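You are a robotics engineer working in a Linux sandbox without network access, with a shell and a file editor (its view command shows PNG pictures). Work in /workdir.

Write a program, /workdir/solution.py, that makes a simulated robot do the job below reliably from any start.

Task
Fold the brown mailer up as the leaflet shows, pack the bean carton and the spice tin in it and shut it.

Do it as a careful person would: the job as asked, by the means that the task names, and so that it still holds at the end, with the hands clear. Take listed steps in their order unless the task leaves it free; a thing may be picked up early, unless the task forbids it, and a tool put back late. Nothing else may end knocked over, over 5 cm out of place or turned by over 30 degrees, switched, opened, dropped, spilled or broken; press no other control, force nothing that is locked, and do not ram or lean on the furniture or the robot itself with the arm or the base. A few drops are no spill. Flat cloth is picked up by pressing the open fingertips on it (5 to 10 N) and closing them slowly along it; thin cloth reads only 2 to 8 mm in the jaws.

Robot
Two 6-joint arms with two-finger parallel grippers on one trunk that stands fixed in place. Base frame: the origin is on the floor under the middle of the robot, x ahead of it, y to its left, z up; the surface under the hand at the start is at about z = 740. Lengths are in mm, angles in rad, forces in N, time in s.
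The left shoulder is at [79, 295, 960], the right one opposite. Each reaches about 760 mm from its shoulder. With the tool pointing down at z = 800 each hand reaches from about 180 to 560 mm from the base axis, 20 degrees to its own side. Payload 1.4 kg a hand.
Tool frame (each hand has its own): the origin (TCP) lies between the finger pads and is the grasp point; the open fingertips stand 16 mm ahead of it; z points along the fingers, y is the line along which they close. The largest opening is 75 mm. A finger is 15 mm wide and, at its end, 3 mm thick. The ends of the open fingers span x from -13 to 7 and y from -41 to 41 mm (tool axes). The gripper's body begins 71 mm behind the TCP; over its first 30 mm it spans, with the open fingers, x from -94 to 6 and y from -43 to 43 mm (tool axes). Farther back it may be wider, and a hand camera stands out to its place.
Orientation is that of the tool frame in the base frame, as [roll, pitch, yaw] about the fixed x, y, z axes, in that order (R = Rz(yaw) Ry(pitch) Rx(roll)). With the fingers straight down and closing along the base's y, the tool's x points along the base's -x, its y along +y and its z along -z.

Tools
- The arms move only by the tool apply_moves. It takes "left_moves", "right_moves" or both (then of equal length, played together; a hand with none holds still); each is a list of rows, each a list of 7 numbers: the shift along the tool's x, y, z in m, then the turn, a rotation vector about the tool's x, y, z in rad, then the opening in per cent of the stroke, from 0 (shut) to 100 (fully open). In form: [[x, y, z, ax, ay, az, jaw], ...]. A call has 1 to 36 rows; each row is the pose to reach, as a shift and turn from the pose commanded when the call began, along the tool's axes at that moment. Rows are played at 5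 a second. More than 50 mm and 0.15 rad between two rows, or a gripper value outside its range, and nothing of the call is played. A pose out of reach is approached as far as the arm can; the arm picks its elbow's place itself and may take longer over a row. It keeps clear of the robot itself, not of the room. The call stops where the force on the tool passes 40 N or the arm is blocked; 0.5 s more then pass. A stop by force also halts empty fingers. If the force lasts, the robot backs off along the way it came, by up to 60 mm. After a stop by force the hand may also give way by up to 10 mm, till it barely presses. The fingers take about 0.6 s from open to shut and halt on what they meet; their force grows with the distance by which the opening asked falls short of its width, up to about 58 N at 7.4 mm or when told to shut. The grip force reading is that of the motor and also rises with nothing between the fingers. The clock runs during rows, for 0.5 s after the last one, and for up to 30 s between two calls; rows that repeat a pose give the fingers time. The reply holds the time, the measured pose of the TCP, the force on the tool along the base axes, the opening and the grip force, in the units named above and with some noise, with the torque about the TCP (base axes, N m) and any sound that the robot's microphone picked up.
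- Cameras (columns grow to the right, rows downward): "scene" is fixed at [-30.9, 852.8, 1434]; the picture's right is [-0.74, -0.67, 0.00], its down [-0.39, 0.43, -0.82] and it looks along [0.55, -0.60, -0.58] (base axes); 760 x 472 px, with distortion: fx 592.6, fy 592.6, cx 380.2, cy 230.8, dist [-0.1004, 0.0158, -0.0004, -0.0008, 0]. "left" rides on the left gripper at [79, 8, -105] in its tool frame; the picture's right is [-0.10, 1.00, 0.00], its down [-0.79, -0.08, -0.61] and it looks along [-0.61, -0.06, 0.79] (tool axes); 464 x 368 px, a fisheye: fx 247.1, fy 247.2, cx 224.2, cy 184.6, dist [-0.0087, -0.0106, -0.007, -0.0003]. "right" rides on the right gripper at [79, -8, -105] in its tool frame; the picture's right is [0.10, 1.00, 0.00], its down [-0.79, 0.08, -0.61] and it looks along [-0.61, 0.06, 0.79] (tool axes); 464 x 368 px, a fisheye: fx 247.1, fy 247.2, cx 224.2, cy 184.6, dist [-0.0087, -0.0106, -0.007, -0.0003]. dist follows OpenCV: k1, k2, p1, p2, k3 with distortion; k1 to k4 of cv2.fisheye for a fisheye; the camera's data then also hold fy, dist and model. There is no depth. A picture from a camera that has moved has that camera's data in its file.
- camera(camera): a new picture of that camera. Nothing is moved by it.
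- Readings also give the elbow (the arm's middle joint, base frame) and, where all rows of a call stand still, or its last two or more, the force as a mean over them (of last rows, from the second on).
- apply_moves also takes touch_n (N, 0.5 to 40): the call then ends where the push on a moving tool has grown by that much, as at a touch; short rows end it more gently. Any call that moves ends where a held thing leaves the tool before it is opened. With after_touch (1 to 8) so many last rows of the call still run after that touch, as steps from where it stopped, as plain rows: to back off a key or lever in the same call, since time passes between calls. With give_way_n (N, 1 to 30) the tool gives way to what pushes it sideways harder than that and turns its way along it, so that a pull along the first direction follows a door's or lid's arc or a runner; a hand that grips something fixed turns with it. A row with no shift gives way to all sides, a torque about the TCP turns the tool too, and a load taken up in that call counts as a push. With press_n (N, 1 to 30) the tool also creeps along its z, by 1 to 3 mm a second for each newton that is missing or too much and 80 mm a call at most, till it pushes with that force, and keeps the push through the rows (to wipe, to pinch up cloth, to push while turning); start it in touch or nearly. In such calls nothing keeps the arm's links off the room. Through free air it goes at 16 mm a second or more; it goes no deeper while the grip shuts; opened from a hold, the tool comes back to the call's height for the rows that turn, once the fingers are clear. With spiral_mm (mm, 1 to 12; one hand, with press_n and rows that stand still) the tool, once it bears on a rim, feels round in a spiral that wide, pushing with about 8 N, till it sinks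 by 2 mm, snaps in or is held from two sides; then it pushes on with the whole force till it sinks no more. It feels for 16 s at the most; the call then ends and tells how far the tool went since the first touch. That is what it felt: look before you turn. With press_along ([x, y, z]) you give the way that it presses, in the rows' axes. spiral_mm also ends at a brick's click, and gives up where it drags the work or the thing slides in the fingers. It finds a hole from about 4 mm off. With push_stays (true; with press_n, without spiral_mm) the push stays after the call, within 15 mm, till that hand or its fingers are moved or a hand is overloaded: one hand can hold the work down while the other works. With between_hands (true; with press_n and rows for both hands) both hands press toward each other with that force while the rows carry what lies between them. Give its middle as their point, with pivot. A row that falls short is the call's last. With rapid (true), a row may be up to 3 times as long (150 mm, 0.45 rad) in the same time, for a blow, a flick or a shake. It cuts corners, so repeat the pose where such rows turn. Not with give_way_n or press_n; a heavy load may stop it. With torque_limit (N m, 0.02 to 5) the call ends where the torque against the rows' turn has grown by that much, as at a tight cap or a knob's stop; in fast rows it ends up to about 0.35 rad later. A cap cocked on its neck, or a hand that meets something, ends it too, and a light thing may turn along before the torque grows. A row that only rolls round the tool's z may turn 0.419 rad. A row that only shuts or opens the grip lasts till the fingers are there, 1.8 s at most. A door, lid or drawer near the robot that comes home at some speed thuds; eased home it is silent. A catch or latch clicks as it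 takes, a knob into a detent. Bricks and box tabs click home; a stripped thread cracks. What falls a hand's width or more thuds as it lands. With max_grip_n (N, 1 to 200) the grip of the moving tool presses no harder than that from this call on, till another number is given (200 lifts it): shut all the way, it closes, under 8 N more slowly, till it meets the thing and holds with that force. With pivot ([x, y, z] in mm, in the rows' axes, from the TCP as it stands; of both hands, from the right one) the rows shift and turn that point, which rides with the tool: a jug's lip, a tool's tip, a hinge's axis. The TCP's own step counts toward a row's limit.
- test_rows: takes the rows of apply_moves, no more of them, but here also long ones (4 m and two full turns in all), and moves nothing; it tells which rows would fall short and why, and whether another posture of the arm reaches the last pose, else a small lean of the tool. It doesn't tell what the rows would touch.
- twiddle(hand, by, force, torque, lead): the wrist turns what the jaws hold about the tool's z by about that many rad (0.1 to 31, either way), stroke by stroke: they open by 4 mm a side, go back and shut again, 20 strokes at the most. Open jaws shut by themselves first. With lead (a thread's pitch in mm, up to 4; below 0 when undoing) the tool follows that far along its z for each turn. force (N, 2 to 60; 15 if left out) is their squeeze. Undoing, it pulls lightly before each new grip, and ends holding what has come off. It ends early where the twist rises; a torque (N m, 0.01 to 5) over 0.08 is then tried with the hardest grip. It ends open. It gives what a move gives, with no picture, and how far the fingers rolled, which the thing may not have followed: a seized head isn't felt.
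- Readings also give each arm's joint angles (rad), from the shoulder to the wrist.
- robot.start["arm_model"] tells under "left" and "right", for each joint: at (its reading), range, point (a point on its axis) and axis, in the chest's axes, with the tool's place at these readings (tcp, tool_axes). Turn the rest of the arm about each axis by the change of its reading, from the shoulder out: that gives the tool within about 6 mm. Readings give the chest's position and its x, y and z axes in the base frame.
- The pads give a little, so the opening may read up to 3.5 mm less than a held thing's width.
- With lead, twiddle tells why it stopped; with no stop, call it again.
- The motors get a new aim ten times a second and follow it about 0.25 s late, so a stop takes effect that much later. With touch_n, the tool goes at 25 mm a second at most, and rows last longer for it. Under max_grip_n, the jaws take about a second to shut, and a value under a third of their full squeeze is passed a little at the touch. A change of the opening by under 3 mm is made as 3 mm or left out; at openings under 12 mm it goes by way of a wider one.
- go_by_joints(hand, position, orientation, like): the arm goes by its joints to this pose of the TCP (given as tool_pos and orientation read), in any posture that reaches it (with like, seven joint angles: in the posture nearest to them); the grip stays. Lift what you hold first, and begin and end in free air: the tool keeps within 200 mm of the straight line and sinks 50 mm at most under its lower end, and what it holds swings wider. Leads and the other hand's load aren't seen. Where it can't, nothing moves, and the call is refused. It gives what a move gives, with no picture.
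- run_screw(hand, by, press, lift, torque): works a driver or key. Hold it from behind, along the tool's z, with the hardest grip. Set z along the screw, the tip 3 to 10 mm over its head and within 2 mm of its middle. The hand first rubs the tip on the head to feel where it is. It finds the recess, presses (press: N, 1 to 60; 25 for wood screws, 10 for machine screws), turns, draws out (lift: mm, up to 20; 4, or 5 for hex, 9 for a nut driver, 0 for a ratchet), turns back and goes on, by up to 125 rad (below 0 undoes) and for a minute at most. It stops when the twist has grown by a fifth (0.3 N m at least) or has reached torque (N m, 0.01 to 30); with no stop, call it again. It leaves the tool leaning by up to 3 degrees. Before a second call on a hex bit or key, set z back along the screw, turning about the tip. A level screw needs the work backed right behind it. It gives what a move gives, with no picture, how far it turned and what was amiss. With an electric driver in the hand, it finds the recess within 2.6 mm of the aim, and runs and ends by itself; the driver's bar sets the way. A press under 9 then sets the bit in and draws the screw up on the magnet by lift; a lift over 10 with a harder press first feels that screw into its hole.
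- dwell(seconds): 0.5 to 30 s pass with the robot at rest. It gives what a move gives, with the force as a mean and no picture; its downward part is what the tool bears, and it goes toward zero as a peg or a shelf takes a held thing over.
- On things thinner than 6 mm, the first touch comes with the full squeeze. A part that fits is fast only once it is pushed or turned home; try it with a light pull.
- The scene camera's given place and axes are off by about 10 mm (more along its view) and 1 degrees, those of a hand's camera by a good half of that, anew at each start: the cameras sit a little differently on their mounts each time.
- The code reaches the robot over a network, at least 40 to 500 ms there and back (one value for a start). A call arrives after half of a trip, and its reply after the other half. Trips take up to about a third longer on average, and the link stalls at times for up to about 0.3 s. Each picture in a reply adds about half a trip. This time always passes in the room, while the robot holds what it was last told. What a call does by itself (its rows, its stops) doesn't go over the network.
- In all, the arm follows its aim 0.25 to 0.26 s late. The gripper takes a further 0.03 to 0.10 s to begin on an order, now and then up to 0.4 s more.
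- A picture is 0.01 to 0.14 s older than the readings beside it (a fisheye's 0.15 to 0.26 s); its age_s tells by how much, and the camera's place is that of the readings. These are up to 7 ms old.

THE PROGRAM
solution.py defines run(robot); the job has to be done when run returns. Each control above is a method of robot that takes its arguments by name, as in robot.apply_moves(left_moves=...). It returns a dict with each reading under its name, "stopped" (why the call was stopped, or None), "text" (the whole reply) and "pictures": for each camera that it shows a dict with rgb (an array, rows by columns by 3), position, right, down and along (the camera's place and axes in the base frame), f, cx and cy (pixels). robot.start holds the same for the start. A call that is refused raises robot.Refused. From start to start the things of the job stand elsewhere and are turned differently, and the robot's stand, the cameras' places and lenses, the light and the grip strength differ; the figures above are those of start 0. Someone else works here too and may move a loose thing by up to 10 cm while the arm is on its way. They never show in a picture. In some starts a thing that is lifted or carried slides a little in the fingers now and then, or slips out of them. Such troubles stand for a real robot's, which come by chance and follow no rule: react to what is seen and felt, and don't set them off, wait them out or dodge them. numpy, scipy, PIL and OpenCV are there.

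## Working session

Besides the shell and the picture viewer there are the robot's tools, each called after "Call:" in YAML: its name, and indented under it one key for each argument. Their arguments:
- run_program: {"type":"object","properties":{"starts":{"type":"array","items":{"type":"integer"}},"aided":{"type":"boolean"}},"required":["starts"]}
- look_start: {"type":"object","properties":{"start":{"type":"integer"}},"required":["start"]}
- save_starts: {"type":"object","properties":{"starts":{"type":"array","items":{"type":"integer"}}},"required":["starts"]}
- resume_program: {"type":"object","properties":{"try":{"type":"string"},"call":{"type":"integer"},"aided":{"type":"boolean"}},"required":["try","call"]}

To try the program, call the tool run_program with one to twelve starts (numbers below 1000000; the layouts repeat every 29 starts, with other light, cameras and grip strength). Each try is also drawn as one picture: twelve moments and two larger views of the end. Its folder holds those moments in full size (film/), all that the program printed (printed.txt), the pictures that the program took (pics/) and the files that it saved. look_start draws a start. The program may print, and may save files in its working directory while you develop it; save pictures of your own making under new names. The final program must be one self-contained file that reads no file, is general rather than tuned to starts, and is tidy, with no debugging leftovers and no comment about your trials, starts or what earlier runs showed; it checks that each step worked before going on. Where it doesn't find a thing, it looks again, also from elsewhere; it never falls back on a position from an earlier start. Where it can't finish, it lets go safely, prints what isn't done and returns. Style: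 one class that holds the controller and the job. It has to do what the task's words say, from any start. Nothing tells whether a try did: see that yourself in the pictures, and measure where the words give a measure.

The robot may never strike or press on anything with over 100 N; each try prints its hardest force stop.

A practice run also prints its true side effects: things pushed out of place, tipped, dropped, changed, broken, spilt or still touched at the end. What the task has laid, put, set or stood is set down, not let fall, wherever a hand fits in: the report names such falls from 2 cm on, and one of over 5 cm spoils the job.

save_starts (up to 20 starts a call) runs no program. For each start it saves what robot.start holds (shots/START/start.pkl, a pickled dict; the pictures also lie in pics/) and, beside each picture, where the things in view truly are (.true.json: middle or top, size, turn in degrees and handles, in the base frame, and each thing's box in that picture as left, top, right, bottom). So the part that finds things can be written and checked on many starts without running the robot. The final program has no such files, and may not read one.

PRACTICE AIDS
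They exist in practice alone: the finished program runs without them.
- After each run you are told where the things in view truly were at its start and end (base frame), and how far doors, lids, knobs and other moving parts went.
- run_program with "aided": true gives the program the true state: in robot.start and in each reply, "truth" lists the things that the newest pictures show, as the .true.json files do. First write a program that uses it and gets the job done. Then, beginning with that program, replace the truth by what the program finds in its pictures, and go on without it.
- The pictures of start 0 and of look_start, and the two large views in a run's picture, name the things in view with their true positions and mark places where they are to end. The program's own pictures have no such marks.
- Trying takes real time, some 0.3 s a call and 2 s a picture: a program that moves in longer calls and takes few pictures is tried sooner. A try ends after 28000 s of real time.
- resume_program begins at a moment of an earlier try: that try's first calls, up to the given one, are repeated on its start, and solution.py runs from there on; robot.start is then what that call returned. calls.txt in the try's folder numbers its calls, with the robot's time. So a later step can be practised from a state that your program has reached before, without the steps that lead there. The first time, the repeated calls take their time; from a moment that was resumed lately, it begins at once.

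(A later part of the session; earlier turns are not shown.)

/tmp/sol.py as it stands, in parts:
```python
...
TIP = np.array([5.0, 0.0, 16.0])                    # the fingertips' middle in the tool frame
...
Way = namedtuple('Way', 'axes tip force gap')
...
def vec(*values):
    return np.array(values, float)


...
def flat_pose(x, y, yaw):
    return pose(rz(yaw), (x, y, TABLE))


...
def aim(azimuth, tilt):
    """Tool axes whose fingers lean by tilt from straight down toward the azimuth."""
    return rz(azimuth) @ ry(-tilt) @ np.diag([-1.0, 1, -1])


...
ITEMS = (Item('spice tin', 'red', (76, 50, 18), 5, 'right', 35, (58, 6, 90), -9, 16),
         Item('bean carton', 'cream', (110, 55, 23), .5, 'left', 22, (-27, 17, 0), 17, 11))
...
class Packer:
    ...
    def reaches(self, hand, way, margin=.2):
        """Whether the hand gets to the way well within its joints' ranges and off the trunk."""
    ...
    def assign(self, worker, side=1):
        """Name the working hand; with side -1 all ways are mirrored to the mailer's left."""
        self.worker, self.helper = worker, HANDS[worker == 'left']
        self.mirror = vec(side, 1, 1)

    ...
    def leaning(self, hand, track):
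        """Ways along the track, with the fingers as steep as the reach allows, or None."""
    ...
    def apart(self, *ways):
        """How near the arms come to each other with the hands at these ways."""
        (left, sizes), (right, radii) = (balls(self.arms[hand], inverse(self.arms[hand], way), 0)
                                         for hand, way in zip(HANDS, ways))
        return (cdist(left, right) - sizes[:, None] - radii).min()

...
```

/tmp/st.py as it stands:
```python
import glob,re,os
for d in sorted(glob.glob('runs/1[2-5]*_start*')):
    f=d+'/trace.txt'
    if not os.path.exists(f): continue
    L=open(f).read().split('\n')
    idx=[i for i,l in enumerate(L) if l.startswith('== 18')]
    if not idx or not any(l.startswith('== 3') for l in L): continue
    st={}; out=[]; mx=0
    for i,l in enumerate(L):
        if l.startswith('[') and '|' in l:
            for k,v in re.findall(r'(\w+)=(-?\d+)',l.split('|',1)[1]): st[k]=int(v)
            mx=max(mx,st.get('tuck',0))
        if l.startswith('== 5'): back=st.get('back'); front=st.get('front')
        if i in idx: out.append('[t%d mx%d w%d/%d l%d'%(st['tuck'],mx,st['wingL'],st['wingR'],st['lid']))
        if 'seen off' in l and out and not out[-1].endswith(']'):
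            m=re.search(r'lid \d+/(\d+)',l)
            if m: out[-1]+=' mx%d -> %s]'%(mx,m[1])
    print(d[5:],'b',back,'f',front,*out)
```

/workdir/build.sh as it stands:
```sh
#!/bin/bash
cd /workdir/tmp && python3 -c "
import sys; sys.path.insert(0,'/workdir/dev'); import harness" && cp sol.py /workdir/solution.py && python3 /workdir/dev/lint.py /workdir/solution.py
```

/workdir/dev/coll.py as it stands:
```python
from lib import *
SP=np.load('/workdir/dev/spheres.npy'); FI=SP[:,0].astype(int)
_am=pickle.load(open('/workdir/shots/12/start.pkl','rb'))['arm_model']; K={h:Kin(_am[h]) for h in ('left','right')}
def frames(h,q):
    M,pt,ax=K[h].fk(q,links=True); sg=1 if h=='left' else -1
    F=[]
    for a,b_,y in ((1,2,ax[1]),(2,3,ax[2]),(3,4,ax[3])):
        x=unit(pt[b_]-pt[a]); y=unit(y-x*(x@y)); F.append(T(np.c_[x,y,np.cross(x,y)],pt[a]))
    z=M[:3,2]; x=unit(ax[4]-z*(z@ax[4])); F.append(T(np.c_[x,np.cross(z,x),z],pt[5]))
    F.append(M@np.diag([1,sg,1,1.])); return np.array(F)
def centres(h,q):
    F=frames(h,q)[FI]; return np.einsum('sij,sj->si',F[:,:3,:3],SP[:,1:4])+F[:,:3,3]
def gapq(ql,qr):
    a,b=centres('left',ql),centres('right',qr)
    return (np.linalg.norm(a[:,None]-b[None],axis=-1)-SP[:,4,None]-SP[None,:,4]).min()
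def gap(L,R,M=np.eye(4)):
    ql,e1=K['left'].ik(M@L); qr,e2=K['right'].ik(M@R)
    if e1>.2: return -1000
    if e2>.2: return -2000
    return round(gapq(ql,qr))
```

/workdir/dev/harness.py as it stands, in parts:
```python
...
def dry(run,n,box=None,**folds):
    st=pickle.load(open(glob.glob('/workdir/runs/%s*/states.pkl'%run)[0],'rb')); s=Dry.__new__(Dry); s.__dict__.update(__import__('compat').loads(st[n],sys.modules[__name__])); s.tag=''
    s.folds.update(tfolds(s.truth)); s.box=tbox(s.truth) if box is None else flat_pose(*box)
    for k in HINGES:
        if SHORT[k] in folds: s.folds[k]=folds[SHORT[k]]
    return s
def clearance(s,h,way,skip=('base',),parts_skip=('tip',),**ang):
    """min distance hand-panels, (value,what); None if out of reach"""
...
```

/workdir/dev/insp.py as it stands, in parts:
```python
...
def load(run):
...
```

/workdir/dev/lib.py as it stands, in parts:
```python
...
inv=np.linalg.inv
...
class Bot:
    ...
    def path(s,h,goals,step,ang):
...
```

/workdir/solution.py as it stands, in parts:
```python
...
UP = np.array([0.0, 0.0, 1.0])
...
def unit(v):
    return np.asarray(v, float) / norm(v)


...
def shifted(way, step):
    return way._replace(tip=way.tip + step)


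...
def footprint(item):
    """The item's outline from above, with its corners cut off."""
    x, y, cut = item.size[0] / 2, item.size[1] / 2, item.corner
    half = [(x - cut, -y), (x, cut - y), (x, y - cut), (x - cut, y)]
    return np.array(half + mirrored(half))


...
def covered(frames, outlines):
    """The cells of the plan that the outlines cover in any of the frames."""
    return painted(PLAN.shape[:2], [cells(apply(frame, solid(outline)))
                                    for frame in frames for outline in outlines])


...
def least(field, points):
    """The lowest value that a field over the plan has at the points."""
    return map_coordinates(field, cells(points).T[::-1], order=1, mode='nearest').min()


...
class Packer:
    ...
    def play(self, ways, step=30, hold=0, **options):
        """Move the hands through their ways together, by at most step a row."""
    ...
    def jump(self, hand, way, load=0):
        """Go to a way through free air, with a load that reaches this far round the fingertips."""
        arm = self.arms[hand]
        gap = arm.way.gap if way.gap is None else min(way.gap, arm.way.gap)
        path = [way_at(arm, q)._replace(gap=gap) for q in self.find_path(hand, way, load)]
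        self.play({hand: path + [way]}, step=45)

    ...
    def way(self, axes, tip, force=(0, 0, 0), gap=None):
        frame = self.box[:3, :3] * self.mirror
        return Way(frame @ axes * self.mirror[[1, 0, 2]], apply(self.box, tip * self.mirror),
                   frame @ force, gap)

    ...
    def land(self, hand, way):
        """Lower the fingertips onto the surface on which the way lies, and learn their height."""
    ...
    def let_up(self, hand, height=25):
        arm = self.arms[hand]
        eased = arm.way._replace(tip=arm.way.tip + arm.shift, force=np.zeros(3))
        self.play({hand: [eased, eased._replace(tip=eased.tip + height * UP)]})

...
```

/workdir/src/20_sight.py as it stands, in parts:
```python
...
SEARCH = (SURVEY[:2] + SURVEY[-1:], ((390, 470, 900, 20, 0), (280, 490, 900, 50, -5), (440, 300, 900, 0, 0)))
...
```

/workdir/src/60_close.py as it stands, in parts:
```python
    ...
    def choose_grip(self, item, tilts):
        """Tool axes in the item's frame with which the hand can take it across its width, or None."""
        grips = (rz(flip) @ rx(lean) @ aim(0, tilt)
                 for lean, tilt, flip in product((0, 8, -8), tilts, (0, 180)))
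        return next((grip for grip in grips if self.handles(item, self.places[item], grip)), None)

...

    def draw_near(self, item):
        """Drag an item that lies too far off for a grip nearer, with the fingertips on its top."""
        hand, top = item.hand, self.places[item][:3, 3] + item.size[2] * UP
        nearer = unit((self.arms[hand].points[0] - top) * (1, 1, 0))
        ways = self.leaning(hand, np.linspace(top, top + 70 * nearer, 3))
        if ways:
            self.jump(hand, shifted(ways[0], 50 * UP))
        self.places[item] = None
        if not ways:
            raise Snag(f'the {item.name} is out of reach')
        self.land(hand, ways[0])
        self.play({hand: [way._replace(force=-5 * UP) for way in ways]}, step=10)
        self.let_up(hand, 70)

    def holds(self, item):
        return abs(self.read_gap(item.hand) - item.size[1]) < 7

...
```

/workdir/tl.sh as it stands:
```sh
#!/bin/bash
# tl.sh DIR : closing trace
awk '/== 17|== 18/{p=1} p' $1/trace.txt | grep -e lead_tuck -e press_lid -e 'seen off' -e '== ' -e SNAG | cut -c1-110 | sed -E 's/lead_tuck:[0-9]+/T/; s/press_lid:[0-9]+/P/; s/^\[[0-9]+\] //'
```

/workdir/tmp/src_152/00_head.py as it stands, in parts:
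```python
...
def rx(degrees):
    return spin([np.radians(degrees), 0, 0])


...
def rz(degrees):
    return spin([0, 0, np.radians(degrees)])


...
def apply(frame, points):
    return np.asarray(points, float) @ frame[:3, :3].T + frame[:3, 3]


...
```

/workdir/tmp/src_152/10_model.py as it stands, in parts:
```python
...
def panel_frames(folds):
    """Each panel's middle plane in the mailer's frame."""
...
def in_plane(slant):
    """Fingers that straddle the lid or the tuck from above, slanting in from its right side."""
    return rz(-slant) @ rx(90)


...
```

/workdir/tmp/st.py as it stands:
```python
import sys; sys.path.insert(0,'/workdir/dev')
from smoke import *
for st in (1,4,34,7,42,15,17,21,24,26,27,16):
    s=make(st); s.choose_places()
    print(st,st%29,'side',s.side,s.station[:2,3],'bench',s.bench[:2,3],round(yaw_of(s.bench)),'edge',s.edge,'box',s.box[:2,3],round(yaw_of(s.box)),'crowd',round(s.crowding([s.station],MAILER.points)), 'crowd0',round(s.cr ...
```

```bash
cd /workdir && cat > tmp/t1.py <<'E'
import sys; sys.path.insert(0,'/workdir/dev')
import os; os.chdir('/tmp')
from harness import *
st=pickle.load(open(glob.glob('/workdir/runs/139_start104/states.pkl')[0],'rb'))
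s=dry('139_start104',997)
for spots in SEARCH:
  for x,y,z,az,tilt in spots:
    print([s.reaches(h,Way(aim(sd*az,tilt),vec(x,sd*y,z),np.zeros(3),None),.1) for h,sd in (('left',1),('right',-1))])
it=ITEMS[1]
for yaw in (97,60,30,0):
  s.places[it]=flat_pose(520,512,yaw); print(yaw,s.choose_grip(it,[it.tilt]) is not None, s.choose_grip(it,(12,22,0,35,-12,-24)) is not None)
top=vec(520,512,763); print(s.leaning('left',np.linspace(top,top-(60,30,0),3)) is not None)
E
python3 tmp/t1.py
```

```text
[np.True_, np.True_]
[np.True_, np.True_]
[np.True_, np.True_]
[np.True_, np.True_]
[np.True_, np.True_]
[np.True_, np.True_]
97 True True
60 True True
30 True True
0 True True
True
```

```bash
cd /workdir && python3 - <<'E'
p='src/60_close.py'; s=open(p).read()
old=s[s.index('    def draw_near(self, item):'):s.index('    def holds(self, item):')]
new='''    def draw_near(self, item):
        """Drag an item that is too far off for a grip nearer; failing that, look for it elsewhere."""
        hand, place = item.hand, self.places[item]
        top = place[:3, 3] + item.size[2] * UP
        track = np.linspace(top, top + 70 * unit((self.arms[hand].points[0] - top) * (1, 1, 0)), 3)
        ways = self.leaning(hand, track) if least(self.room, track) > 20 else None
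        if ways:
            self.jump(hand, shifted(ways[0], 50 * UP))
            self.land(hand, ways[0])
            self.play({hand: [way._replace(force=-5 * UP) for way in ways]}, step=10)
            self.let_up(hand, 70)
        else:
            self.area = self.area & (covered([place], [footprint(item)]) == 0)
        self.places[item] = None

'''
s=s.replace(old,new)
open(p,'w').write(s)
E
./build.sh; cp tmp/fresh.py solution.py
```

```text
unused top []
unused def __init__
undefined set()
attrs set, never read set()
long [] lines 2055
```

Call:
run_program:
  starts: [133,142,143,134,127]
  aided: true

```text
start 133: the program ran to its end; ended at 1828 s after 981 calls; force stops 0; side effects: none; picture: runs/153_start133/film.png
truly, at the start (base frame, mm): brown mailer middle [471.0, -203.0, 741.0], turned -112.0 degrees; bean carton middle [567.0, 212.0, 751.0], turned -148.0 degrees; brown mailer inside top [475.0, -204.0, 743.0], turned -112.0 degrees; spice tin middle [514.0, -451.0, 749.0], turned 66.0 degrees; brown mailer right inner wall middle [392.0, -399.0, 741.0], turned to 0.0 degrees (shut 90.0, open 0.0); brown mailer right wall top middle [406.0, -365.0, 741.0], turned to 0.0 degrees (shut 90.0, open 0.0); brown mailer right front ear middle [336.0, -285.0, 741.0], turned to -0.0 degrees (shut 90.0, open 0.0); brown mailer right outer wall middle [420.0, -330.0, 741.0], turned to 0.0 degrees (shut 90.0, open 0.0); brown mailer right back ear middle [511.0, -356.0, 741.0], turned to 0.0 degrees (shut 90.0, open 0.0)
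truly, at the end (base frame, mm): brown mailer right wall top middle [448.0, -98.0, 809.0], turned to 93.4 degrees (shut 90.0, open 0.0); brown mailer right lid wing middle [448.0, -91.0, 782.0], turned to 89.1 degrees (shut 90.0, open 0.0); brown mailer right outer wall middle [448.0, -102.0, 776.0], turned to 89.6 degrees (shut 90.0, open 0.0); brown mailer lid middle [439.0, 1.0, 807.0], turned to 91.1 degrees (shut 90.0, open 0.0); brown mailer right inner wall middle [447.0, -95.0, 776.0], turned to 86.0 degrees (shut 90.0, open 0.0); brown mailer left wall top middle [431.0, 101.0, 810.0], turned to 86.8 degrees (shut 90.0, open 0.0); brown mailer front wall middle [377.0, -4.0, 775.0], turned to 89.2 degrees (shut 90.0, open 0.0); brown mailer left outer wall middle [431.0, 105.0, 776.0], turned to 89.6 degrees (shut 90.0, open 0.0); brown mailer tuck flap middle [380.0, -4.0, 774.0], turned to 88.6 degrees (shut 90.0, open 0.0); brown mailer left inner wall middle [431.0, 97.0, 776.0], turned to 92.6 degrees (shut 90.0, open 0.0); brown mailer left lid wing middle [432.0, 93.0, 782.0], turned to 89.1 degrees (shut 90.0, open 0.0); brown mailer back wall middle [500.0, 6.0, 776.0], turned to 91.1 degrees (shut 90.0, open 0.0)
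truly, parts that move: brown mailer right inner wall turns from 90 (shut) to 0 (open) degrees: 0 at the start, -0.9 to 99.5 on the way, 86 at the end; brown mailer right wall top turns from 90 (shut) to 0 (open) degrees: 0 at the start, 0 to 99.4 on the way, 93.4 at the end; brown mailer right front ear turns from 90 (shut) to 0 (open) degrees: -0 at the start, -58.5 to 151.3 on the way, 89.5 at the end; brown mailer right outer wall turns from 90 (shut) to 0 (open) degrees: 0 at the start, -0.1 to 90.4 on the way, 89.6 at the end; brown mailer right back ear turns from 90 (shut) to 0 (open) degrees: 0 at the start, -13.6 to 163.2 on the way, 89.6 at the end; brown mailer front wall turns from 90 (shut) to 0 (open) degrees: 0 at the start, 0 to 155.3 on the way, 89.2 at the end; brown mailer back wall turns from 90 (shut) to 0 (open) degrees: -0 at the start, -0 to 142.8 on the way, 91.1 at the end; brown mailer right lid wing turns from 90 (shut) to 0 (open) degrees: 0 at the start, 0 to 161.8 on the way, 89.1 at the end
[981] end | 439 1 741 -85 innerR=86 topR=93 fearR=90 outerR=90 bearR=90 front=89 back=91 wingR=89 fearL=90 outerL=90 lid=91 bearL=90 innerL=93 topL=87 wingL=89 tuck=89
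0:57 0:137 0:172 1:207 1:245 2:286 3:331 4:374 5:414 6:439 7:474 8:509 9:562 10:626 11:662 13:724 14:769 15:818 16:844 17:913 18:938

start 142: the program ran to its end; ended at 2048 s after 956 calls; force stops 0; side effects: none; picture: runs/153_start142/film.png
truly, at the start (base frame, mm): brown mailer middle [472.0, -80.0, 741.0], turned 155.0 degrees; bean carton middle [317.0, 304.0, 751.0], turned 119.0 degrees; brown mailer inside top [470.0, -84.0, 743.0], turned 155.0 degrees; spice tin middle [491.0, -475.0, 749.0], turned 124.0 degrees; brown mailer right inner wall middle [279.0, 8.0, 741.0], turned to 0.0 degrees (shut 90.0, open 0.0); brown mailer right wall top middle [313.0, -8.0, 741.0], turned to 0.0 degrees (shut 90.0, open 0.0); brown mailer right outer wall middle [347.0, -23.0, 741.0], turned to 0.0 degrees (shut 90.0, open 0.0); brown mailer right front ear middle [395.0, 59.0, 741.0], turned to -0.0 degrees (shut 90.0, open 0.0); brown mailer right lid wing middle [286.0, -204.0, 741.0], turned to 0.0 degrees (shut 90.0, open 0.0); brown mailer lid middle [393.0, -252.0, 741.0], turned to -0.0 degrees (shut 90.0, open 0.0); brown mailer right back ear middle [317.0, -113.0, 741.0], turned to 0.0 degrees (shut 90.0, open 0.0); brown mailer tuck flap middle [356.0, -335.0, 741.0], turned to -0.0 degrees (shut 90.0, open 0.0); brown mailer back wall middle [432.0, -167.0, 741.0], turned to -0.0 degrees (shut 90.0, open 0.0); brown mailer left lid wing middle [500.0, -302.0, 741.0], turned to 0.0 degrees (shut 90.0, open 0.0); brown mailer front wall middle [511.0, 7.0, 741.0], turned to 0.0 degrees (shut 90.0, open 0.0); brown mailer left back ear middle [549.0, -219.0, 741.0], turned to 0.0 degrees (shut 90.0, open 0.0)
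truly, at the end (base frame, mm): brown mailer right wall top middle [431.0, -107.0, 809.0], turned to 90.6 degrees (shut 90.0, open 0.0); brown mailer right lid wing middle [431.0, -99.0, 782.0], turned to 89.6 degrees (shut 90.0, open 0.0); brown mailer right outer wall middle [431.0, -111.0, 776.0], turned to 89.6 degrees (shut 90.0, open 0.0); brown mailer right inner wall middle [431.0, -103.0, 776.0], turned to 88.8 degrees (shut 90.0, open 0.0); brown mailer lid middle [425.0, -7.0, 807.0], turned to 91.1 degrees (shut 90.0, open 0.0); brown mailer left wall top middle [418.0, 93.0, 810.0], turned to 88.5 degrees (shut 90.0, open 0.0); brown mailer front wall middle [363.0, -11.0, 775.0], turned to 89.2 degrees (shut 90.0, open 0.0); brown mailer left outer wall middle [418.0, 96.0, 776.0], turned to 89.6 degrees (shut 90.0, open 0.0); brown mailer left inner wall middle [419.0, 89.0, 776.0], turned to 90.9 degrees (shut 90.0, open 0.0); brown mailer left lid wing middle [419.0, 85.0, 782.0], turned to 89.1 degrees (shut 90.0, open 0.0)
truly, parts that move: brown mailer right inner wall turns from 90 (shut) to 0 (open) degrees: 0 at the start, -1 to 104.7 on the way, 88.8 at the end; brown mailer right wall top turns from 90 (shut) to 0 (open) degrees: 0 at the start, 0 to 99.6 on the way, 90.6 at the end; brown mailer right outer wall turns from 90 (shut) to 0 (open) degrees: 0 at the start, 0 to 90.4 on the way, 89.6 at the end; brown mailer right front ear turns from 90 (shut) to 0 (open) degrees: -0 at the start, -68.8 to 153.9 on the way, 89.5 at the end; brown mailer right lid wing turns from 90 (shut) to 0 (open) degrees: 0 at the start, -1.4 to 164.8 on the way, 89.6 at the end; brown mailer lid turns from 90 (shut) to 0 (open) degrees: -0 at the start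, -31.5 to 91.1 on the way, 91.1 at the end; brown mailer right back ear turns from 90 (shut) to 0 (open) degrees: 0 at the start, -19.5 to 163.9 on the way, 89.6 at the end; brown mailer tuck flap turns from 90 (shut) to 0 (open) degrees: -0 at the start, -1.4 to 124.4 on the way, 88.6 at the end
[956] end | 425 -7 741 -86 innerR=89 topR=91 outerR=90 fearR=90 wingR=90 lid=91 bearR=90 tuck=89 back=91 wingL=89 front=89 bearL=90 outerL=90 fearL=90 topL=88 innerL=91
0:57 1:136 1:176 2:217 3:263 4:306 5:344 6:369 7:404 8:439 9:492 10:573 11:614 12:674 13:699 14:747 15:793 16:819 17:888 18:913

start 143: the program ran to its end; ended at 1967 s after 1038 calls; force stops 0; side effects: none; picture: runs/153_start143/film.png
truly, at the start (base frame, mm): brown mailer middle [463.0, -164.0, 741.0], turned -89.0 degrees; bean carton middle [398.0, 180.0, 751.0], turned -100.0 degrees; brown mailer inside top [467.0, -164.0, 743.0], turned -89.0 degrees; spice tin middle [522.0, -487.0, 749.0], turned -94.0 degrees; brown mailer left front ear middle [367.0, -37.0, 741.0], turned to -0.0 degrees (shut 90.0, open 0.0); brown mailer front wall middle [367.0, -165.0, 741.0], turned to 0.0 degrees (shut 90.0, open 0.0); brown mailer left outer wall middle [461.0, -26.0, 741.0], turned to 0.0 degrees (shut 90.0, open 0.0); brown mailer left wall top middle [461.0, 11.0, 741.0], turned to 0.0 degrees (shut 90.0, open 0.0); brown mailer left inner wall middle [460.0, 48.0, 741.0], turned to 0.0 degrees (shut 90.0, open 0.0); brown mailer left back ear middle [555.0, -35.0, 741.0], turned to 0.0 degrees (shut 90.0, open 0.0); brown mailer right front ear middle [370.0, -292.0, 741.0], turned to -0.0 degrees (shut 90.0, open 0.0); brown mailer back wall middle [558.0,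 -163.0, 741.0], turned to -0.0 degrees (shut 90.0, open 0.0); brown mailer right outer wall middle [464.0, -301.0, 741.0], turned to 0.0 degrees (shut 90.0, open 0.0); brown mailer right inner wall middle [465.0, -375.0, 741.0], turned to 0.0 degrees (shut 90.0, open 0.0); brown mailer right wall top middle [465.0, -339.0, 741.0], turned to 0.0 degrees (shut 90.0, open 0.0); brown mailer left lid wing middle [651.0, -44.0, 741.0], turned to 0.0 degrees (shut 90.0, open 0.0)
truly, at the end (base frame, mm): brown mailer right wall top middle [436.0, -109.0, 809.0], turned to 91.0 degrees (shut 90.0, open 0.0); brown mailer right lid wing middle [436.0, -102.0, 782.0], turned to 89.1 degrees (shut 90.0, open 0.0); brown mailer right outer wall middle [436.0, -113.0, 776.0], turned to 89.6 degrees (shut 90.0, open 0.0); brown mailer right inner wall middle [435.0, -106.0, 776.0], turned to 88.4 degrees (shut 90.0, open 0.0); brown mailer lid middle [426.0, -10.0, 807.0], turned to 91.1 degrees (shut 90.0, open 0.0); brown mailer left wall top middle [417.0, 90.0, 810.0], turned to 88.0 degrees (shut 90.0, open 0.0); brown mailer front wall middle [365.0, -16.0, 775.0], turned to 89.2 degrees (shut 90.0, open 0.0); brown mailer tuck flap middle [368.0, -15.0, 774.0], turned to 88.6 degrees (shut 90.0, open 0.0); brown mailer left outer wall middle [416.0, 93.0, 776.0], turned to 89.6 degrees (shut 90.0, open 0.0); brown mailer left inner wall middle [417.0, 86.0, 776.0], turned to 91.4 degrees (shut 90.0, open 0.0); brown mailer left lid wing middle [418.0, 82.0, 782.0], turned to 89.1 degrees (shut 90.0, open 0.0)
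truly, parts that move: brown mailer left front ear turns from 90 (shut) to 0 (open) degrees: -0 at the start, -63 to 149.3 on the way, 89.5 at the end; brown mailer front wall turns from 90 (shut) to 0 (open) degrees: 0 at the start, 0 to 156.7 on the way, 89.2 at the end; brown mailer left outer wall turns from 90 (shut) to 0 (open) degrees: 0 at the start, 0 to 90.5 on the way, 89.6 at the end; brown mailer left wall top turns from 90 (shut) to 0 (open) degrees: 0 at the start, 0 to 92 on the way, 88 at the end; brown mailer left inner wall turns from 90 (shut) to 0 (open) degrees: 0 at the start, 0 to 110.1 on the way, 91.4 at the end; brown mailer left back ear turns from 90 (shut) to 0 (open) degrees: 0 at the start, -19.7 to 163.9 on the way, 89.6 at the end; brown mailer right front ear turns from 90 (shut) to 0 (open) degrees: -0 at the start, -63 to 151.1 on the way, 89.5 at the end; brown mailer back wall turns from 90 (shut) to 0 (open) degrees: -0 at the start, -0 to 145.7 on the way, 91.1 at the end
[1038] end | 426 -10 741 -85 fearL=90 front=89 outerL=90 topL=88 innerL=91 bearL=90 fearR=90 back=91 outerR=90 innerR=88 topR=91 wingL=89 bearR=90 wingR=89 lid=91 tuck=89
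0:57 0:137 0:174 0:211 1:247 1:286 2:328 3:375 4:418 5:457 6:482 7:517 8:552 9:605 10:683 11:723 13:780 14:827 15:875 16:901 17:970 18:995

start 134: the program ran to its end; ended at 1873 s after 973 calls; force stops 0; side effects: none; picture: runs/153_start134/film.png
truly, at the start (base frame, mm): brown mailer middle [374.0, 34.0, 741.0], turned -62.0 degrees; bean carton middle [528.0, 326.0, 751.0], turned 5.0 degrees; brown mailer inside top [378.0, 36.0, 743.0], turned -62.0 degrees; spice tin middle [381.0, -238.0, 749.0], turned 91.0 degrees; brown mailer front wall middle [290.0, -10.0, 741.0], turned to 0.0 degrees (shut 90.0, open 0.0); brown mailer right front ear middle [351.0, -122.0, 741.0], turned to -0.0 degrees (shut 90.0, open 0.0); brown mailer right outer wall middle [439.0, -87.0, 741.0], turned to 0.0 degrees (shut 90.0, open 0.0); brown mailer left front ear middle [231.0, 103.0, 741.0], turned to -0.0 degrees (shut 90.0, open 0.0); brown mailer right wall top middle [457.0, -120.0, 741.0], turned to 0.0 degrees (shut 90.0, open 0.0); brown mailer right inner wall middle [474.0, -152.0, 741.0], turned to 0.0 degrees (shut 90.0, open 0.0); brown mailer left outer wall middle [310.0, 156.0, 741.0], turned to 0.0 degrees (shut 90.0, open 0.0); brown mailer back wall middle [459.0, 79.0, 741.0], turned to -0.0 degrees (shut 90.0, open 0.0); brown mailer right back ear middle [517.0, -34.0, 741.0], turned to 0.0 degrees (shut 90.0, open 0.0); brown mailer left wall top middle [292.0, 189.0, 741.0], turned to 0.0 degrees (shut 90.0, open 0.0); brown mailer left inner wall middle [275.0, 221.0, 741.0], turned to 0.0 degrees (shut 90.0, open 0.0); brown mailer left back ear middle [398.0, 191.0, 741.0], turned to 0.0 degrees (shut 90.0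, open 0.0)
truly, at the end (base frame, mm): brown mailer right wall top middle [446.0, -106.0, 809.0], turned to 93.1 degrees (shut 90.0, open 0.0); brown mailer right lid wing middle [446.0, -98.0, 782.0], turned to 89.1 degrees (shut 90.0, open 0.0); brown mailer right outer wall middle [447.0, -109.0, 776.0], turned to 89.6 degrees (shut 90.0, open 0.0); brown mailer right inner wall middle [446.0, -102.0, 776.0], turned to 86.3 degrees (shut 90.0, open 0.0); brown mailer left wall top middle [430.0, 94.0, 810.0], turned to 88.4 degrees (shut 90.0, open 0.0); brown mailer lid middle [438.0, -6.0, 807.0], turned to 91.1 degrees (shut 90.0, open 0.0); brown mailer left outer wall middle [429.0, 97.0, 776.0], turned to 89.6 degrees (shut 90.0, open 0.0); brown mailer front wall middle [376.0, -11.0, 775.0], turned to 89.2 degrees (shut 90.0, open 0.0); brown mailer left inner wall middle [430.0, 90.0, 776.0], turned to 91.0 degrees (shut 90.0, open 0.0); brown mailer left lid wing middle [431.0, 86.0, 782.0], turned to 89.1 degrees (shut 90.0, open 0.0); leaflet middle [747.0, 383.0, 873.0], turned -76.0 degrees
truly, parts that move: brown mailer front wall turns from 90 (shut) to 0 (open) degrees: 0 at the start, 0 to 154.4 on the way, 89.2 at the end; brown mailer right front ear turns from 90 (shut) to 0 (open) degrees: -0 at the start, -55.2 to 147.4 on the way, 89.5 at the end; brown mailer right outer wall turns from 90 (shut) to 0 (open) degrees: 0 at the start, 0 to 90.4 on the way, 89.6 at the end; brown mailer left front ear turns from 90 (shut) to 0 (open) degrees: -0 at the start, -55.2 to 146 on the way, 89.5 at the end; brown mailer right wall top turns from 90 (shut) to 0 (open) degrees: 0 at the start, 0 to 99.8 on the way, 93.1 at the end; brown mailer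 right inner wall turns from 90 (shut) to 0 (open) degrees: 0 at the start, -0.8 to 98.9 on the way, 86.3 at the end; brown mailer left outer wall turns from 90 (shut) to 0 (open) degrees: 0 at the start, 0 to 90.4 on the way, 89.6 at the end; brown mailer back wall turns from 90 (shut) to 0 (open) degrees: -0 at the start, -0.1 to 146.4 on the way, 91.1 at the end
[973] end | 438 -6 741 -85 front=89 fearR=90 outerR=90 fearL=90 topR=93 innerR=86 outerL=90 back=91 bearR=90 topL=88 innerL=91 bearL=90 wingL=89 lid=91 wingR=89 tuck=89
0:57 0:139 0:176 1:209 2:249 3:297 4:339 5:377 6:402 6:437 7:468 8:502 9:555 10:614 11:652 13:712 14:759 15:810 16:836 17:905 18:930

start 127: the program ran to its end; ended at 1894 s after 956 calls; force stops 0; side effects: none; picture: runs/153_start127/film.png
truly, at the start (base frame, mm): brown mailer middle [444.0, -24.0, 741.0], turned -114.0 degrees; bean carton middle [392.0, 382.0, 751.0], turned -158.0 degrees; brown mailer inside top [448.0, -26.0, 743.0], turned -114.0 degrees; spice tin middle [427.0, -406.0, 749.0], turned 76.0 degrees; brown mailer right wall top middle [372.0, -184.0, 741.0], turned to 0.0 degrees (shut 90.0, open 0.0); brown mailer right inner wall middle [357.0, -217.0, 741.0], turned to 0.0 degrees (shut 90.0, open 0.0); brown mailer right outer wall middle [387.0, -150.0, 741.0], turned to 0.0 degrees (shut 90.0, open 0.0); brown mailer right front ear middle [306.0, -101.0, 741.0], turned to -0.0 degrees (shut 90.0, open 0.0); brown mailer left front ear middle [411.0, 131.0, 741.0], turned to -0.0 degrees (shut 90.0, open 0.0); brown mailer front wall middle [358.0, 15.0, 741.0], turned to 0.0 degrees (shut 90.0, open 0.0); brown mailer right back ear middle [477.0, -179.0, 741.0], turned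 to 0.0 degrees (shut 90.0, open 0.0); brown mailer left outer wall middle [501.0, 101.0, 741.0], turned to 0.0 degrees (shut 90.0, open 0.0); brown mailer left wall top middle [517.0, 135.0, 741.0], turned to 0.0 degrees (shut 90.0, open 0.0); brown mailer back wall middle [531.0, -64.0, 741.0], turned to -0.0 degrees (shut 90.0, open 0.0); brown mailer right lid wing middle [569.0, -210.0, 741.0], turned to 0.0 degrees (shut 90.0, open 0.0); brown mailer left inner wall middle [532.0, 168.0, 741.0], turned to 0.0 degrees (shut 90.0, open 0.0)
truly, at the end (base frame, mm): brown mailer right wall top middle [445.0, -109.0, 810.0], turned to 89.7 degrees (shut 90.0, open 0.0); brown mailer right lid wing middle [445.0, -101.0, 782.0], turned to 89.1 degrees (shut 90.0, open 0.0); brown mailer right outer wall middle [445.0, -112.0, 776.0], turned to 89.6 degrees (shut 90.0, open 0.0); brown mailer right inner wall middle [444.0, -105.0, 776.0], turned to 89.7 degrees (shut 90.0, open 0.0); brown mailer lid middle [437.0, -9.0, 807.0], turned to 91.1 degrees (shut 90.0, open 0.0); brown mailer left wall top middle [430.0, 91.0, 809.0], turned to 90.6 degrees (shut 90.0, open 0.0); brown mailer front wall middle [375.0, -13.0, 775.0], turned to 89.2 degrees (shut 90.0, open 0.0); brown mailer left outer wall middle [430.0, 95.0, 776.0], turned to 89.6 degrees (shut 90.0, open 0.0); brown mailer left inner wall middle [430.0, 88.0, 776.0], turned to 88.8 degrees (shut 90.0, open 0.0); brown mailer left lid wing middle [431.0, 84.0, 782.0], turned to 89.1 degrees (shut 90.0, open 0.0)
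truly, parts that move: brown mailer right wall top turns from 90 (shut) to 0 (open) degrees: 0 at the start, 0 to 99.8 on the way, 89.7 at the end; brown mailer right inner wall turns from 90 (shut) to 0 (open) degrees: 0 at the start, -1 to 107.5 on the way, 89.7 at the end; brown mailer right outer wall turns from 90 (shut) to 0 (open) degrees: 0 at the start, 0 to 90.4 on the way, 89.6 at the end; brown mailer right front ear turns from 90 (shut) to 0 (open) degrees: -0 at the start, -57.1 to 147 on the way, 89.5 at the end; brown mailer left front ear turns from 90 (shut) to 0 (open) degrees: -0 at the start, -57.1 to 149.9 on the way, 89.5 at the end; brown mailer front wall turns from 90 (shut) to 0 (open) degrees: 0 at the start, 0 to 155 on the way, 89.2 at the end; brown mailer right back ear turns from 90 (shut) to 0 (open) degrees: 0 at the start, -24.4 to 163.7 on the way, 89.5 at the end; brown mailer left outer wall turns from 90 (shut) to 0 (open) degrees: 0 at the start, 0 to 90.4 on the way, 89.6 at the end
[956] end | 437 -9 741 -86 topR=90 innerR=90 outerR=90 fearR=90 fearL=90 front=89 bearR=90 outerL=90 topL=91 back=91 wingR=89 innerL=89 bearL=90 wingL=89 lid=91 tuck=88
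0:57 0:157 0:193 1:226 2:266 3:312 4:355 5:393 6:418 7:453 8:488 9:542 10:601 11:637 13:695 14:744 15:793 16:819 17:888 18:913
```

```bash
cd /workdir; python3 /tmp/st.py | tail -5; for s in 133 142 143; do echo; echo $s; ./tl.sh runs/153_start$s | awk '/== 18/{p=1} p' | head -14; done; echo; sed -n '938,962p' runs/153_start133/calls.txt | awk '{printf "%s ",$2-p; p=$2}'; echo; grep -n camera runs/152_start133/calls.txt | tail -24 | head -6 | tr '\n' ' '
```

```text
153_start127 b 84 f 88 [t72 mx125 w87/89 l5 mx125 -> 91]
153_start133 b 80 f 88 [t67 mx117 w86/85 l4 mx117 -> 91]
153_start134 b 83 f 88 [t70 mx122 w86/86 l4 mx122 -> 91]
153_start142 b 83 f 91 [t72 mx124 w87/90 l4 mx124 -> 91]
153_start143 b 82 f 88 [t71 mx123 w86/86 l4 mx135 -> 91]

133
== 18 shut the lid [938]
T r(-1 46 231.4) F(-0 2 0) g58.1/0 | 
T r(0 42 204.3) F(-1 4 0) g58.1/0 | 
T r(1 22 183.9) F(-1 4 2) g54.9/0 | lid=16 tuck=73
T r(2 6 162.2) F(-0 3 3) g44.4/1 | lid=23 tuck=92
T r(-1 -5 143.8) F(-0 0 3) g32.2/1 | 436 1 741 -85 lid=33 tuck=106
T r(-1 -10 134.6) F(-1 -0 3) g32.5/2 | 438 2 741 -85 wingR=88 lid=40 tuck=108
T r(-1 -17 123.2) F(1 -1 4) g33.2/3 | lid=46 wingL=88 tuck=110
T r(-1 -22 113.5) F(-1 -1 4) g36.8/2 | lid=51 tuck=108
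T r(-1 -25 102.1) F(0 -2 4) g36.8/3 | 439 2 741 -86 lid=58
T r(-1 -26 93.4) F(-0 -3 5) g40.6/2 | 439 2 741 -85 lid=63
T r(-0 -26 84.1) F(-0 -3 4) g43.4/1 | 440 2 741 -85 lid=68
T r(-2 -29 86.5) F(-2 1 2) g38.5/3 | 
P r(0 -44 83.4) F(1 -1 1) g70.0/0 | tuck=104

142
== 18 shut the lid [913]
T r(-2 51 228.2) F(-1 1 1) g60.0/0 | 
T r(-0 49 203.1) F(-1 6 1) g60.0/0 | 
T r(-1 25 185.4) F(-1 3 2) g54.0/0 | lid=16 tuck=82
T r(-1 8 165.4) F(-1 3 2) g45.2/0 | lid=19 tuck=104
T r(-2 -3 147.0) F(0 0 4) g32.5/1 | lid=32 tuck=118
T r(-3 -9 137.5) F(-0 1 5) g34.0/3 | lid=37 tuck=122
T r(-2 -15 126.2) F(-1 1 5) g37.5/2 | 427 -6 741 -86 lid=44
T r(-2 -19 117.5) F(-0 -0 5) g37.8/3 | lid=50
T r(-2 -21 106.0) F(2 -2 5) g41.0/2 | 428 -5 741 -86 lid=57 tuck=119
T r(-3 -23 98.1) F(-0 -2 6) g42.0/3 | 429 -5 741 -86 lid=62
T r(-2 -25 87.9) F(1 -3 5) g45.5/2 | 430 -5 741 -86 lid=68 tuck=114
T r(-3 -27 90.7) F(1 -1 1) g39.5/4 | tuck=119
P r(-1 -39 86.5) F(2 -1 2) g70.5/0 | 425 -7 741 -86 lid=66 tuck=104

143
== 18 shut the lid [995]
T r(0 45 227.3) F(1 -4 -1) g58.6/0 | 
T r(0 43 202.4) F(-2 5 1) g58.6/0 | lid=6
T r(1 22 183.7) F(0 3 3) g55.7/0 | lid=17 tuck=82
T r(-0 6 164.3) F(-1 3 2) g44.9/1 | lid=20 tuck=102
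T r(-2 -5 146.3) F(-1 2 4) g35.1/1 | 437 -8 741 -86 lid=33 tuck=115
T r(-1 -11 136.0) F(3 -4 2) g36.5/1 | wingL=88 lid=37 tuck=117
T r(-1 -18 124.0) F(-0 1 5) g37.1/2 | 430 -8 741 -84 wingR=88 lid=42 tuck=126
T r(-1 -20 115.9) F(-0 0 5) g37.1/2 | lid=48 tuck=128
T r(-1 -22 104.1) F(1 -1 6) g40.9/3 | 431 -8 741 -84 lid=54
T r(-1 -23 97.5) F(1 -2 6) g40.9/4 | lid=58 tuck=130
T r(-2 -21 90.2) F(-0 0 4) g43.8/2 | 433 -8 741 -84 lid=63
T r(-3 -23 93.0) F(0 -0 1) g38.9/3 | 431 -8 741 -84 tuck=135
P r(-2 -38 88.2) F(0 0 2) g69.9/2 | 427 -9 741 -85 lid=59 tuck=104

1730.9 4.8 2.3 1.3 1.7 2.3 1.5 1.3 5.2 2.5 2 1.3 1.2 1.6 1.6 1 1.4 1.4 1.2 1.1 1 20.7 1.5 1.7 2.1 
932:932 1567.3 s camera 936:936 1571.8 s camera 941:941 1581.8 s camera 945:945 1586.3 s camera 975:975 1655.7 s camera 979:979 1660.0 s camera 
```

```bash
cd /workdir && sed -n 15,58p src/10_model.py | grep -n -i "tuck\|lid\|wing" ; sed -n 120,124p src/00_head.py; grep -n "^BERTH\|^BENCH\|^TUCK\|^WING" src/*.py; cat tmp/job.py; cat > tmp/t2.py <<'E'
import sys; sys.path.insert(0,'/workdir/dev')
import os; os.chdir('/tmp')
from harness import *
s=dry('153_start133',938); s.assign('right')
def on_lid(lid,tilt,slant,x):
    axes = rx(tilt) @ in_plane(slant)
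    frame = panel_frames({**s.folds, 'back': 90, 'lid': lid})['lid']
    return s.way(axes, apply(frame, (x, 222, -2)) + axes[:, 1] * 35, (0,0,0), 70)
def on_tuck(lid,tuck,axes,x,off=0):
    frame = panel_frames({**s.folds, 'back': 90, 'lid': lid, 'tuck': tuck})['tuck']
    reach = np.interp(lid, [58, 72], [52, 29])
    return s.way(axes, apply(frame, (x, 249.3 + reach, -4 - off)), gap=0)
res=[]
for az,tilt,roll in product((20,35,50,65),(35,45,55,65),(-90,-45,0,45,90,135,180,225)):
    axes=aim(az,tilt)@rz(roll); w=[];ok=True;ap=[]
    for box in ((420,-10,-88),(440,0,-83)):
      s.box=flat_pose(*box)
      for lid,tuck,off in ((46,68,15),(46,95,0),(46,120,0),(60,120,0),(72,115,0)):
        way=on_tuck(lid,tuck,axes,-20,off)
        if not s.reaches('left',way): ok=False;break
        w.append(clearance(s,'left',way,skip=('base',),parts_skip=('tip',),lid=lid,tuck=tuck)[0])
        ap.append(s.apart(way,on_lid(lid,95,35,10)))
      if not ok: break
    if ok: res.append((round(min(ap)),az,tilt,roll,min(w),min([x for x in w if not x[1].startswith('fing')],default=None)))
for r in sorted(res,reverse=True)[:25]: print(r)
E
python3 tmp/t2.py
```

```text
7:        'lid': ('back', 129.6, [(92, 129.6), (92, 249.3)]),
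8:        'tuck': ('lid', 249.3, [(86, 249.3), (86, 292), (81, 304), (69, 310.5)])}
13:        'wing': ('lid', 92, [(92, 133), (110, 140.2), (122.3, 149.5), (133.3, 161.5), (143, 174.8),
34:                                   (-120, 0), (120, 0), (-180, 0), (180, 0))]   # to slide the blank by
39:UNDER_LID = ((57, 335, 60), (57, 330, 7), (57, 275, 7), (70, 262, 60), (74, 240, 105), (74, 214, 133),
def aim(azimuth, tilt):
    """Tool axes whose fingers lean by tilt from straight down toward the azimuth."""
    return rz(azimuth) @ ry(-tilt) @ np.diag([-1.0, 1, -1])


src/10_model.py:49:BENCH = flat_pose(435, 0, -90)
src/10_model.py:50:BERTH = flat_pose(423, 0, -90)
src/10_model.py:115:WING = Flap(('wing', 1), (134, 181), 0, (55, 72), 4, 9)
src/10_model.py:116:TUCK = Flap('tuck', (30, 294), 10, (45, 45), 6.5, 6)
def job(s):
    resync(s)
    s.inspect(['lid','tuck',('wing',1),('wing',-1)])
    s.do(most=2)
(36, 35, 65, -90, (-1, 'fing-tuck'), (7, 'trunk'))
(36, 20, 65, -90, (-1, 'fing-tuck'), None)
(35, 35, 55, -90, (-1, 'fing-tuck'), (16, 'trunk'))
(35, 20, 55, -90, (-1, 'fing-lid'), None)
(34, 50, 45, -90, (-1, 'fing-lid'), (3, 'trunk'))
(33, 35, 65, -45, (-1, 'fing-tuck'), (1, 'trunk'))
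(33, 35, 45, -90, (-1, 'fing-lid'), None)
(33, 20, 65, -45, (-1, 'fing-lid'), None)
(32, 20, 65, 45, (-18, 'trunk'), (-18, 'trunk'))
(30, 20, 45, -90, (-1, 'fing-lid'), None)
(27, 20, 65, 0, (-1, 'fing-tuck'), (9, 'trunk'))
(24, 35, 55, -45, (-1, 'fing-tuck'), (15, 'trunk'))
(23, 35, 35, -90, (-1, 'fing-tuck'), None)
(23, 20, 55, -45, (-1, 'fing-lid'), None)
(22, 50, 35, -90, (-1, 'fing-lid'), (18, 'limit'))
(20, 20, 35, -90, (-1, 'fing-lid'), None)
(16, 20, 55, 45, (-8, 'trunk'), (-8, 'trunk'))
(11, 35, 45, -45, (-1, 'fing-lid'), None)
(6, 20, 55, 0, (-1, 'fing-lid'), (21, 'trunk'))
(5, 20, 45, -45, (-1, 'fing-lid'), None)
(2, 35, 55, 0, (-2, 'trunk'), (-2, 'trunk'))
(0, 50, 35, -45, (-1, 'fing-lid'), (22, 'trunk'))
(-3, 65, 35, -45, (-1, 'fing-lid'), (17, 'trunk'))
(-3, 20, 45, 45, (-1, 'fing-tuck'), (6, 'trunk'))
(-7, 35, 35, -45, (-1, 'fing-lid'), None)
```

```bash
cd /workdir && cat > tmp/t2.py <<'E'
import sys; sys.path.insert(0,'/workdir/dev')
import os; os.chdir('/tmp')
from harness import *
s=dry('153_start133',938); s.assign('right')
def on_lid(lid,tilt,slant,x):
    axes = rx(tilt) @ in_plane(slant)
    frame = panel_frames({**s.folds, 'back': 90, 'lid': lid})['lid']
    return s.way(axes, apply(frame, (x, 222, -2)) + axes[:, 1] * 35, (0,0,0), 70)
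def on_tuck(lid,tuck,axes,x,off=0):
    frame = panel_frames({**s.folds, 'back': 90, 'lid': lid, 'tuck': tuck})['tuck']
    reach = np.interp(lid, [58, 72], [50, 29])
    return s.way(axes, apply(frame, (x, 249.3 + reach, -2 - off)), gap=0)
F=np.array([(x,y*sg,z) for sg in (1,-1) for x,y,z in [(-3.5,2,12),(-11,3,5),(-15.4,3,0),(-22.2,4,-10),(-32,6,-25),(-42.6,8,-40),(6.5,4.8,5),(6.5,7.3,-10),(6.5,10.9,-20),(6.5,23.4,-50)]])
res=[]
for az,tilt,roll in product((20,35,50,65,80),(35,45,55,65,75),(-180,-135,-110,-90,-70,-45,-20,0,45,90,135)):
    axes=aim(az,tilt)@rz(roll); w=[];ok=True;ap=[];sd=[]
    for box in ((420,-10,-88),(440,0,-83)):
      s.box=flat_pose(*box)
      for lid,tuck,off in ((46,68,15),(46,95,0),(46,120,0),(60,120,0),(72,115,0)):
        way=on_tuck(lid,tuck,axes,-20,off)
        if not s.reaches('left',way): ok=False;break
        w.append(clearance(s,'left',way,skip=('base',),parts_skip=('tip','fing'),lid=lid,tuck=tuck)[0])
        ap.append(s.apart(way,on_lid(lid,95,35,10)))
        fr=s.box@panel_frames({**s.folds, 'back': 90, 'lid': lid, 'tuck': tuck})['tuck']
        P=apply(inv(fr),(F-TIP)@way.axes.T+way.tip); P=P[(P[:,1]>245)&(P[:,1]<312)]
        if lid<70: sd.append((-P[:,2]).min()-off)
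      if not ok: break
    if ok: res.append((round(min(sd),1),round(min(ap)),az,tilt,roll,min(w)))
for r in sorted(res,reverse=True)[:22]: print(r)
E
python3 tmp/t2.py
```

```text
(np.float64(2.1), -39, 50, 35, 45, (11, 'trunk'))
(np.float64(0.9), 31, 20, 65, 45, (-16, 'trunk'))
(np.float64(0.9), -31, 35, 35, 45, (15, 'trunk'))
(np.float64(0.7), 35, 20, 75, 0, (5, 'trunk'))
(np.float64(0.4), 15, 20, 55, 45, (-6, 'trunk'))
(np.float64(0.1), 26, 20, 65, 0, (5, 'body-lid'))
(np.float64(-0.1), -5, 20, 45, 45, (9, 'trunk'))
(np.float64(-0.6), 0, 35, 55, 0, (0, 'trunk'))
(np.float64(-1.0), -23, 20, 35, 45, (26, 'trunk'))
(np.float64(-1.2), 5, 20, 55, 0, (4, 'body-lid'))
(np.float64(-2.5), 25, 35, 65, -20, (-6, 'trunk'))
(np.float64(-2.5), -21, 35, 45, 0, (13, 'body-lid'))
(np.float64(-2.6), -27, 50, 45, 0, (7, 'trunk'))
(np.float64(-3.7), -16, 20, 45, 0, (11, 'body-lid'))
(np.float64(-4.1), 33, 50, 45, -90, (5, 'trunk'))
(np.float64(-4.3), -38, 20, 35, 0, (21, 'body-lid'))
(np.float64(-4.4), -8, 80, 35, -45, (22, 'trunk'))
(np.float64(-4.5), 35, 20, 75, -20, (9, 'body-lid'))
(np.float64(-4.5), 6, 35, 55, -20, (10, 'trunk'))
(np.float64(-4.6), 8, 65, 35, -70, (20, 'trunk'))
(np.float64(-5.5), -15, 50, 45, -20, (13, 'trunk'))
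(np.float64(-5.5), -43, 35, 35, 0, (22, 'body-lid'))
```

```bash
cd /workdir && cat > tmp/t2.py <<'E'
import sys; sys.path.insert(0,'/workdir/dev')
import os; os.chdir('/tmp')
from harness import *
import coll
s=dry('153_start133',938)
def on_lid(lid,tilt,slant,x,y=228):
    s.assign('left',-1)
    frame = panel_frames({**s.folds, 'back': 90, 'lid': lid})['lid']
    return s.way(rx(tilt) @ in_plane(slant), apply(frame, (x, y, -2)), (0,0,0), 0)
def on_tuck(lid,tuck,tilt,slant,x,off=0,gap=75):
    s.assign('right')
    axes=rx(tilt) @ in_plane(slant)
    frame = panel_frames({**s.folds, 'back': 90, 'lid': lid, 'tuck': tuck})['tuck']
    reach = np.interp(lid, [58, 72], [50, 29])
    return s.way(axes, apply(frame, (x, 249.3 + reach, -2 - off))+axes[:,1]*gap/2*-np.sign(-axes[1,1]), gap=gap)
print((rx(110)@in_plane(25)).round(2)*100)
BO=((415,-10,-92),(420,-10,-88),(445,0,-80))
for tilt,slant in product((105,112,120),(25,35,45,55)):
    w=[];lim=[]
    for box in BO:
      s.box=flat_pose(*box)
      for lid,tuck,off in ((46,68,10),(46,95,0),(46,120,0),(55,68,10),(60,120,0),(72,115,0)):
        way=on_tuck(lid,tuck,tilt,slant,20,off)
        lim.append(s.reaches('right',way))
        w.append(clearance(s,'right',way,skip=('base',),parts_skip=('tip','fing'),lid=lid,tuck=tuck)[0])
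    print('R',tilt,slant,all(lim),min(w),min([x for x in w if x[1]!='trunk'],default=None))
for tilt,slant in product((80,90,100),(35,45,55)):
    w=[];lim=[];ap={}
    for box in BO:
      s.box=flat_pose(*box)
      for lid in (36,46,60,72,91):
        way=on_lid(lid,tilt,slant,35)
        lim.append(s.reaches('left',way))
        w.append(clearance(s,'left',way,skip=('base',),parts_skip=('tip','fing'),lid=lid,tuck=110)[0])
        for sl in (35,45):
          if lid<80: ap.setdefault(sl,[]).append(round(s.apart(way,on_tuck(lid,120,112,sl,20))))
    print('L',tilt,slant,all(lim),min(w),{k:min(v) for k,v in ap.items()})
E
python3 tmp/t2.py
```

```text
[[ 91.   0. -42.]
 [ 14. -94.  31.]
 [-40. -34. -85.]]
R 105 25 True (32, 'body-lid') (32, 'body-lid')
R 105 35 True (25, 'body-lid') (25, 'body-lid')
R 105 45 True (15, 'body-lid') (15, 'body-lid')
R 105 55 True (3, 'body-lid') (3, 'body-lid')
R 112 25 True (34, 'body-lid') (34, 'body-lid')
R 112 35 True (27, 'body-lid') (27, 'body-lid')
R 112 45 True (17, 'body-lid') (17, 'body-lid')
R 112 55 True (6, 'body-lid') (6, 'body-lid')
R 120 25 True (10, 'trunk') (37, 'body-lid')
R 120 35 True (6, 'trunk') (30, 'body-lid')
R 120 45 True (5, 'trunk') (20, 'body-lid')
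R 120 55 True (8, 'body-lid') (8, 'body-lid')
L 80 35 True (22, 'limit') {35: -6, 45: 14}
L 80 45 True (32, 'limit') {35: 14, 45: 35}
L 80 55 True (29, 'limit') {35: 27, 45: 47}
L 90 35 True (37, 'limit') {35: -6, 45: 15}
L 90 45 True (43, 'limit') {35: 13, 45: 35}
L 90 55 True (33, 'limit') {35: 26, 45: 47}
L 100 35 True (51, 'body-lid') {35: -3, 45: 17}
L 100 45 True (42, 'body-lid') {35: 15, 45: 37}
L 100 55 True (33, 'body-lid') {35: 26, 45: 47}
```

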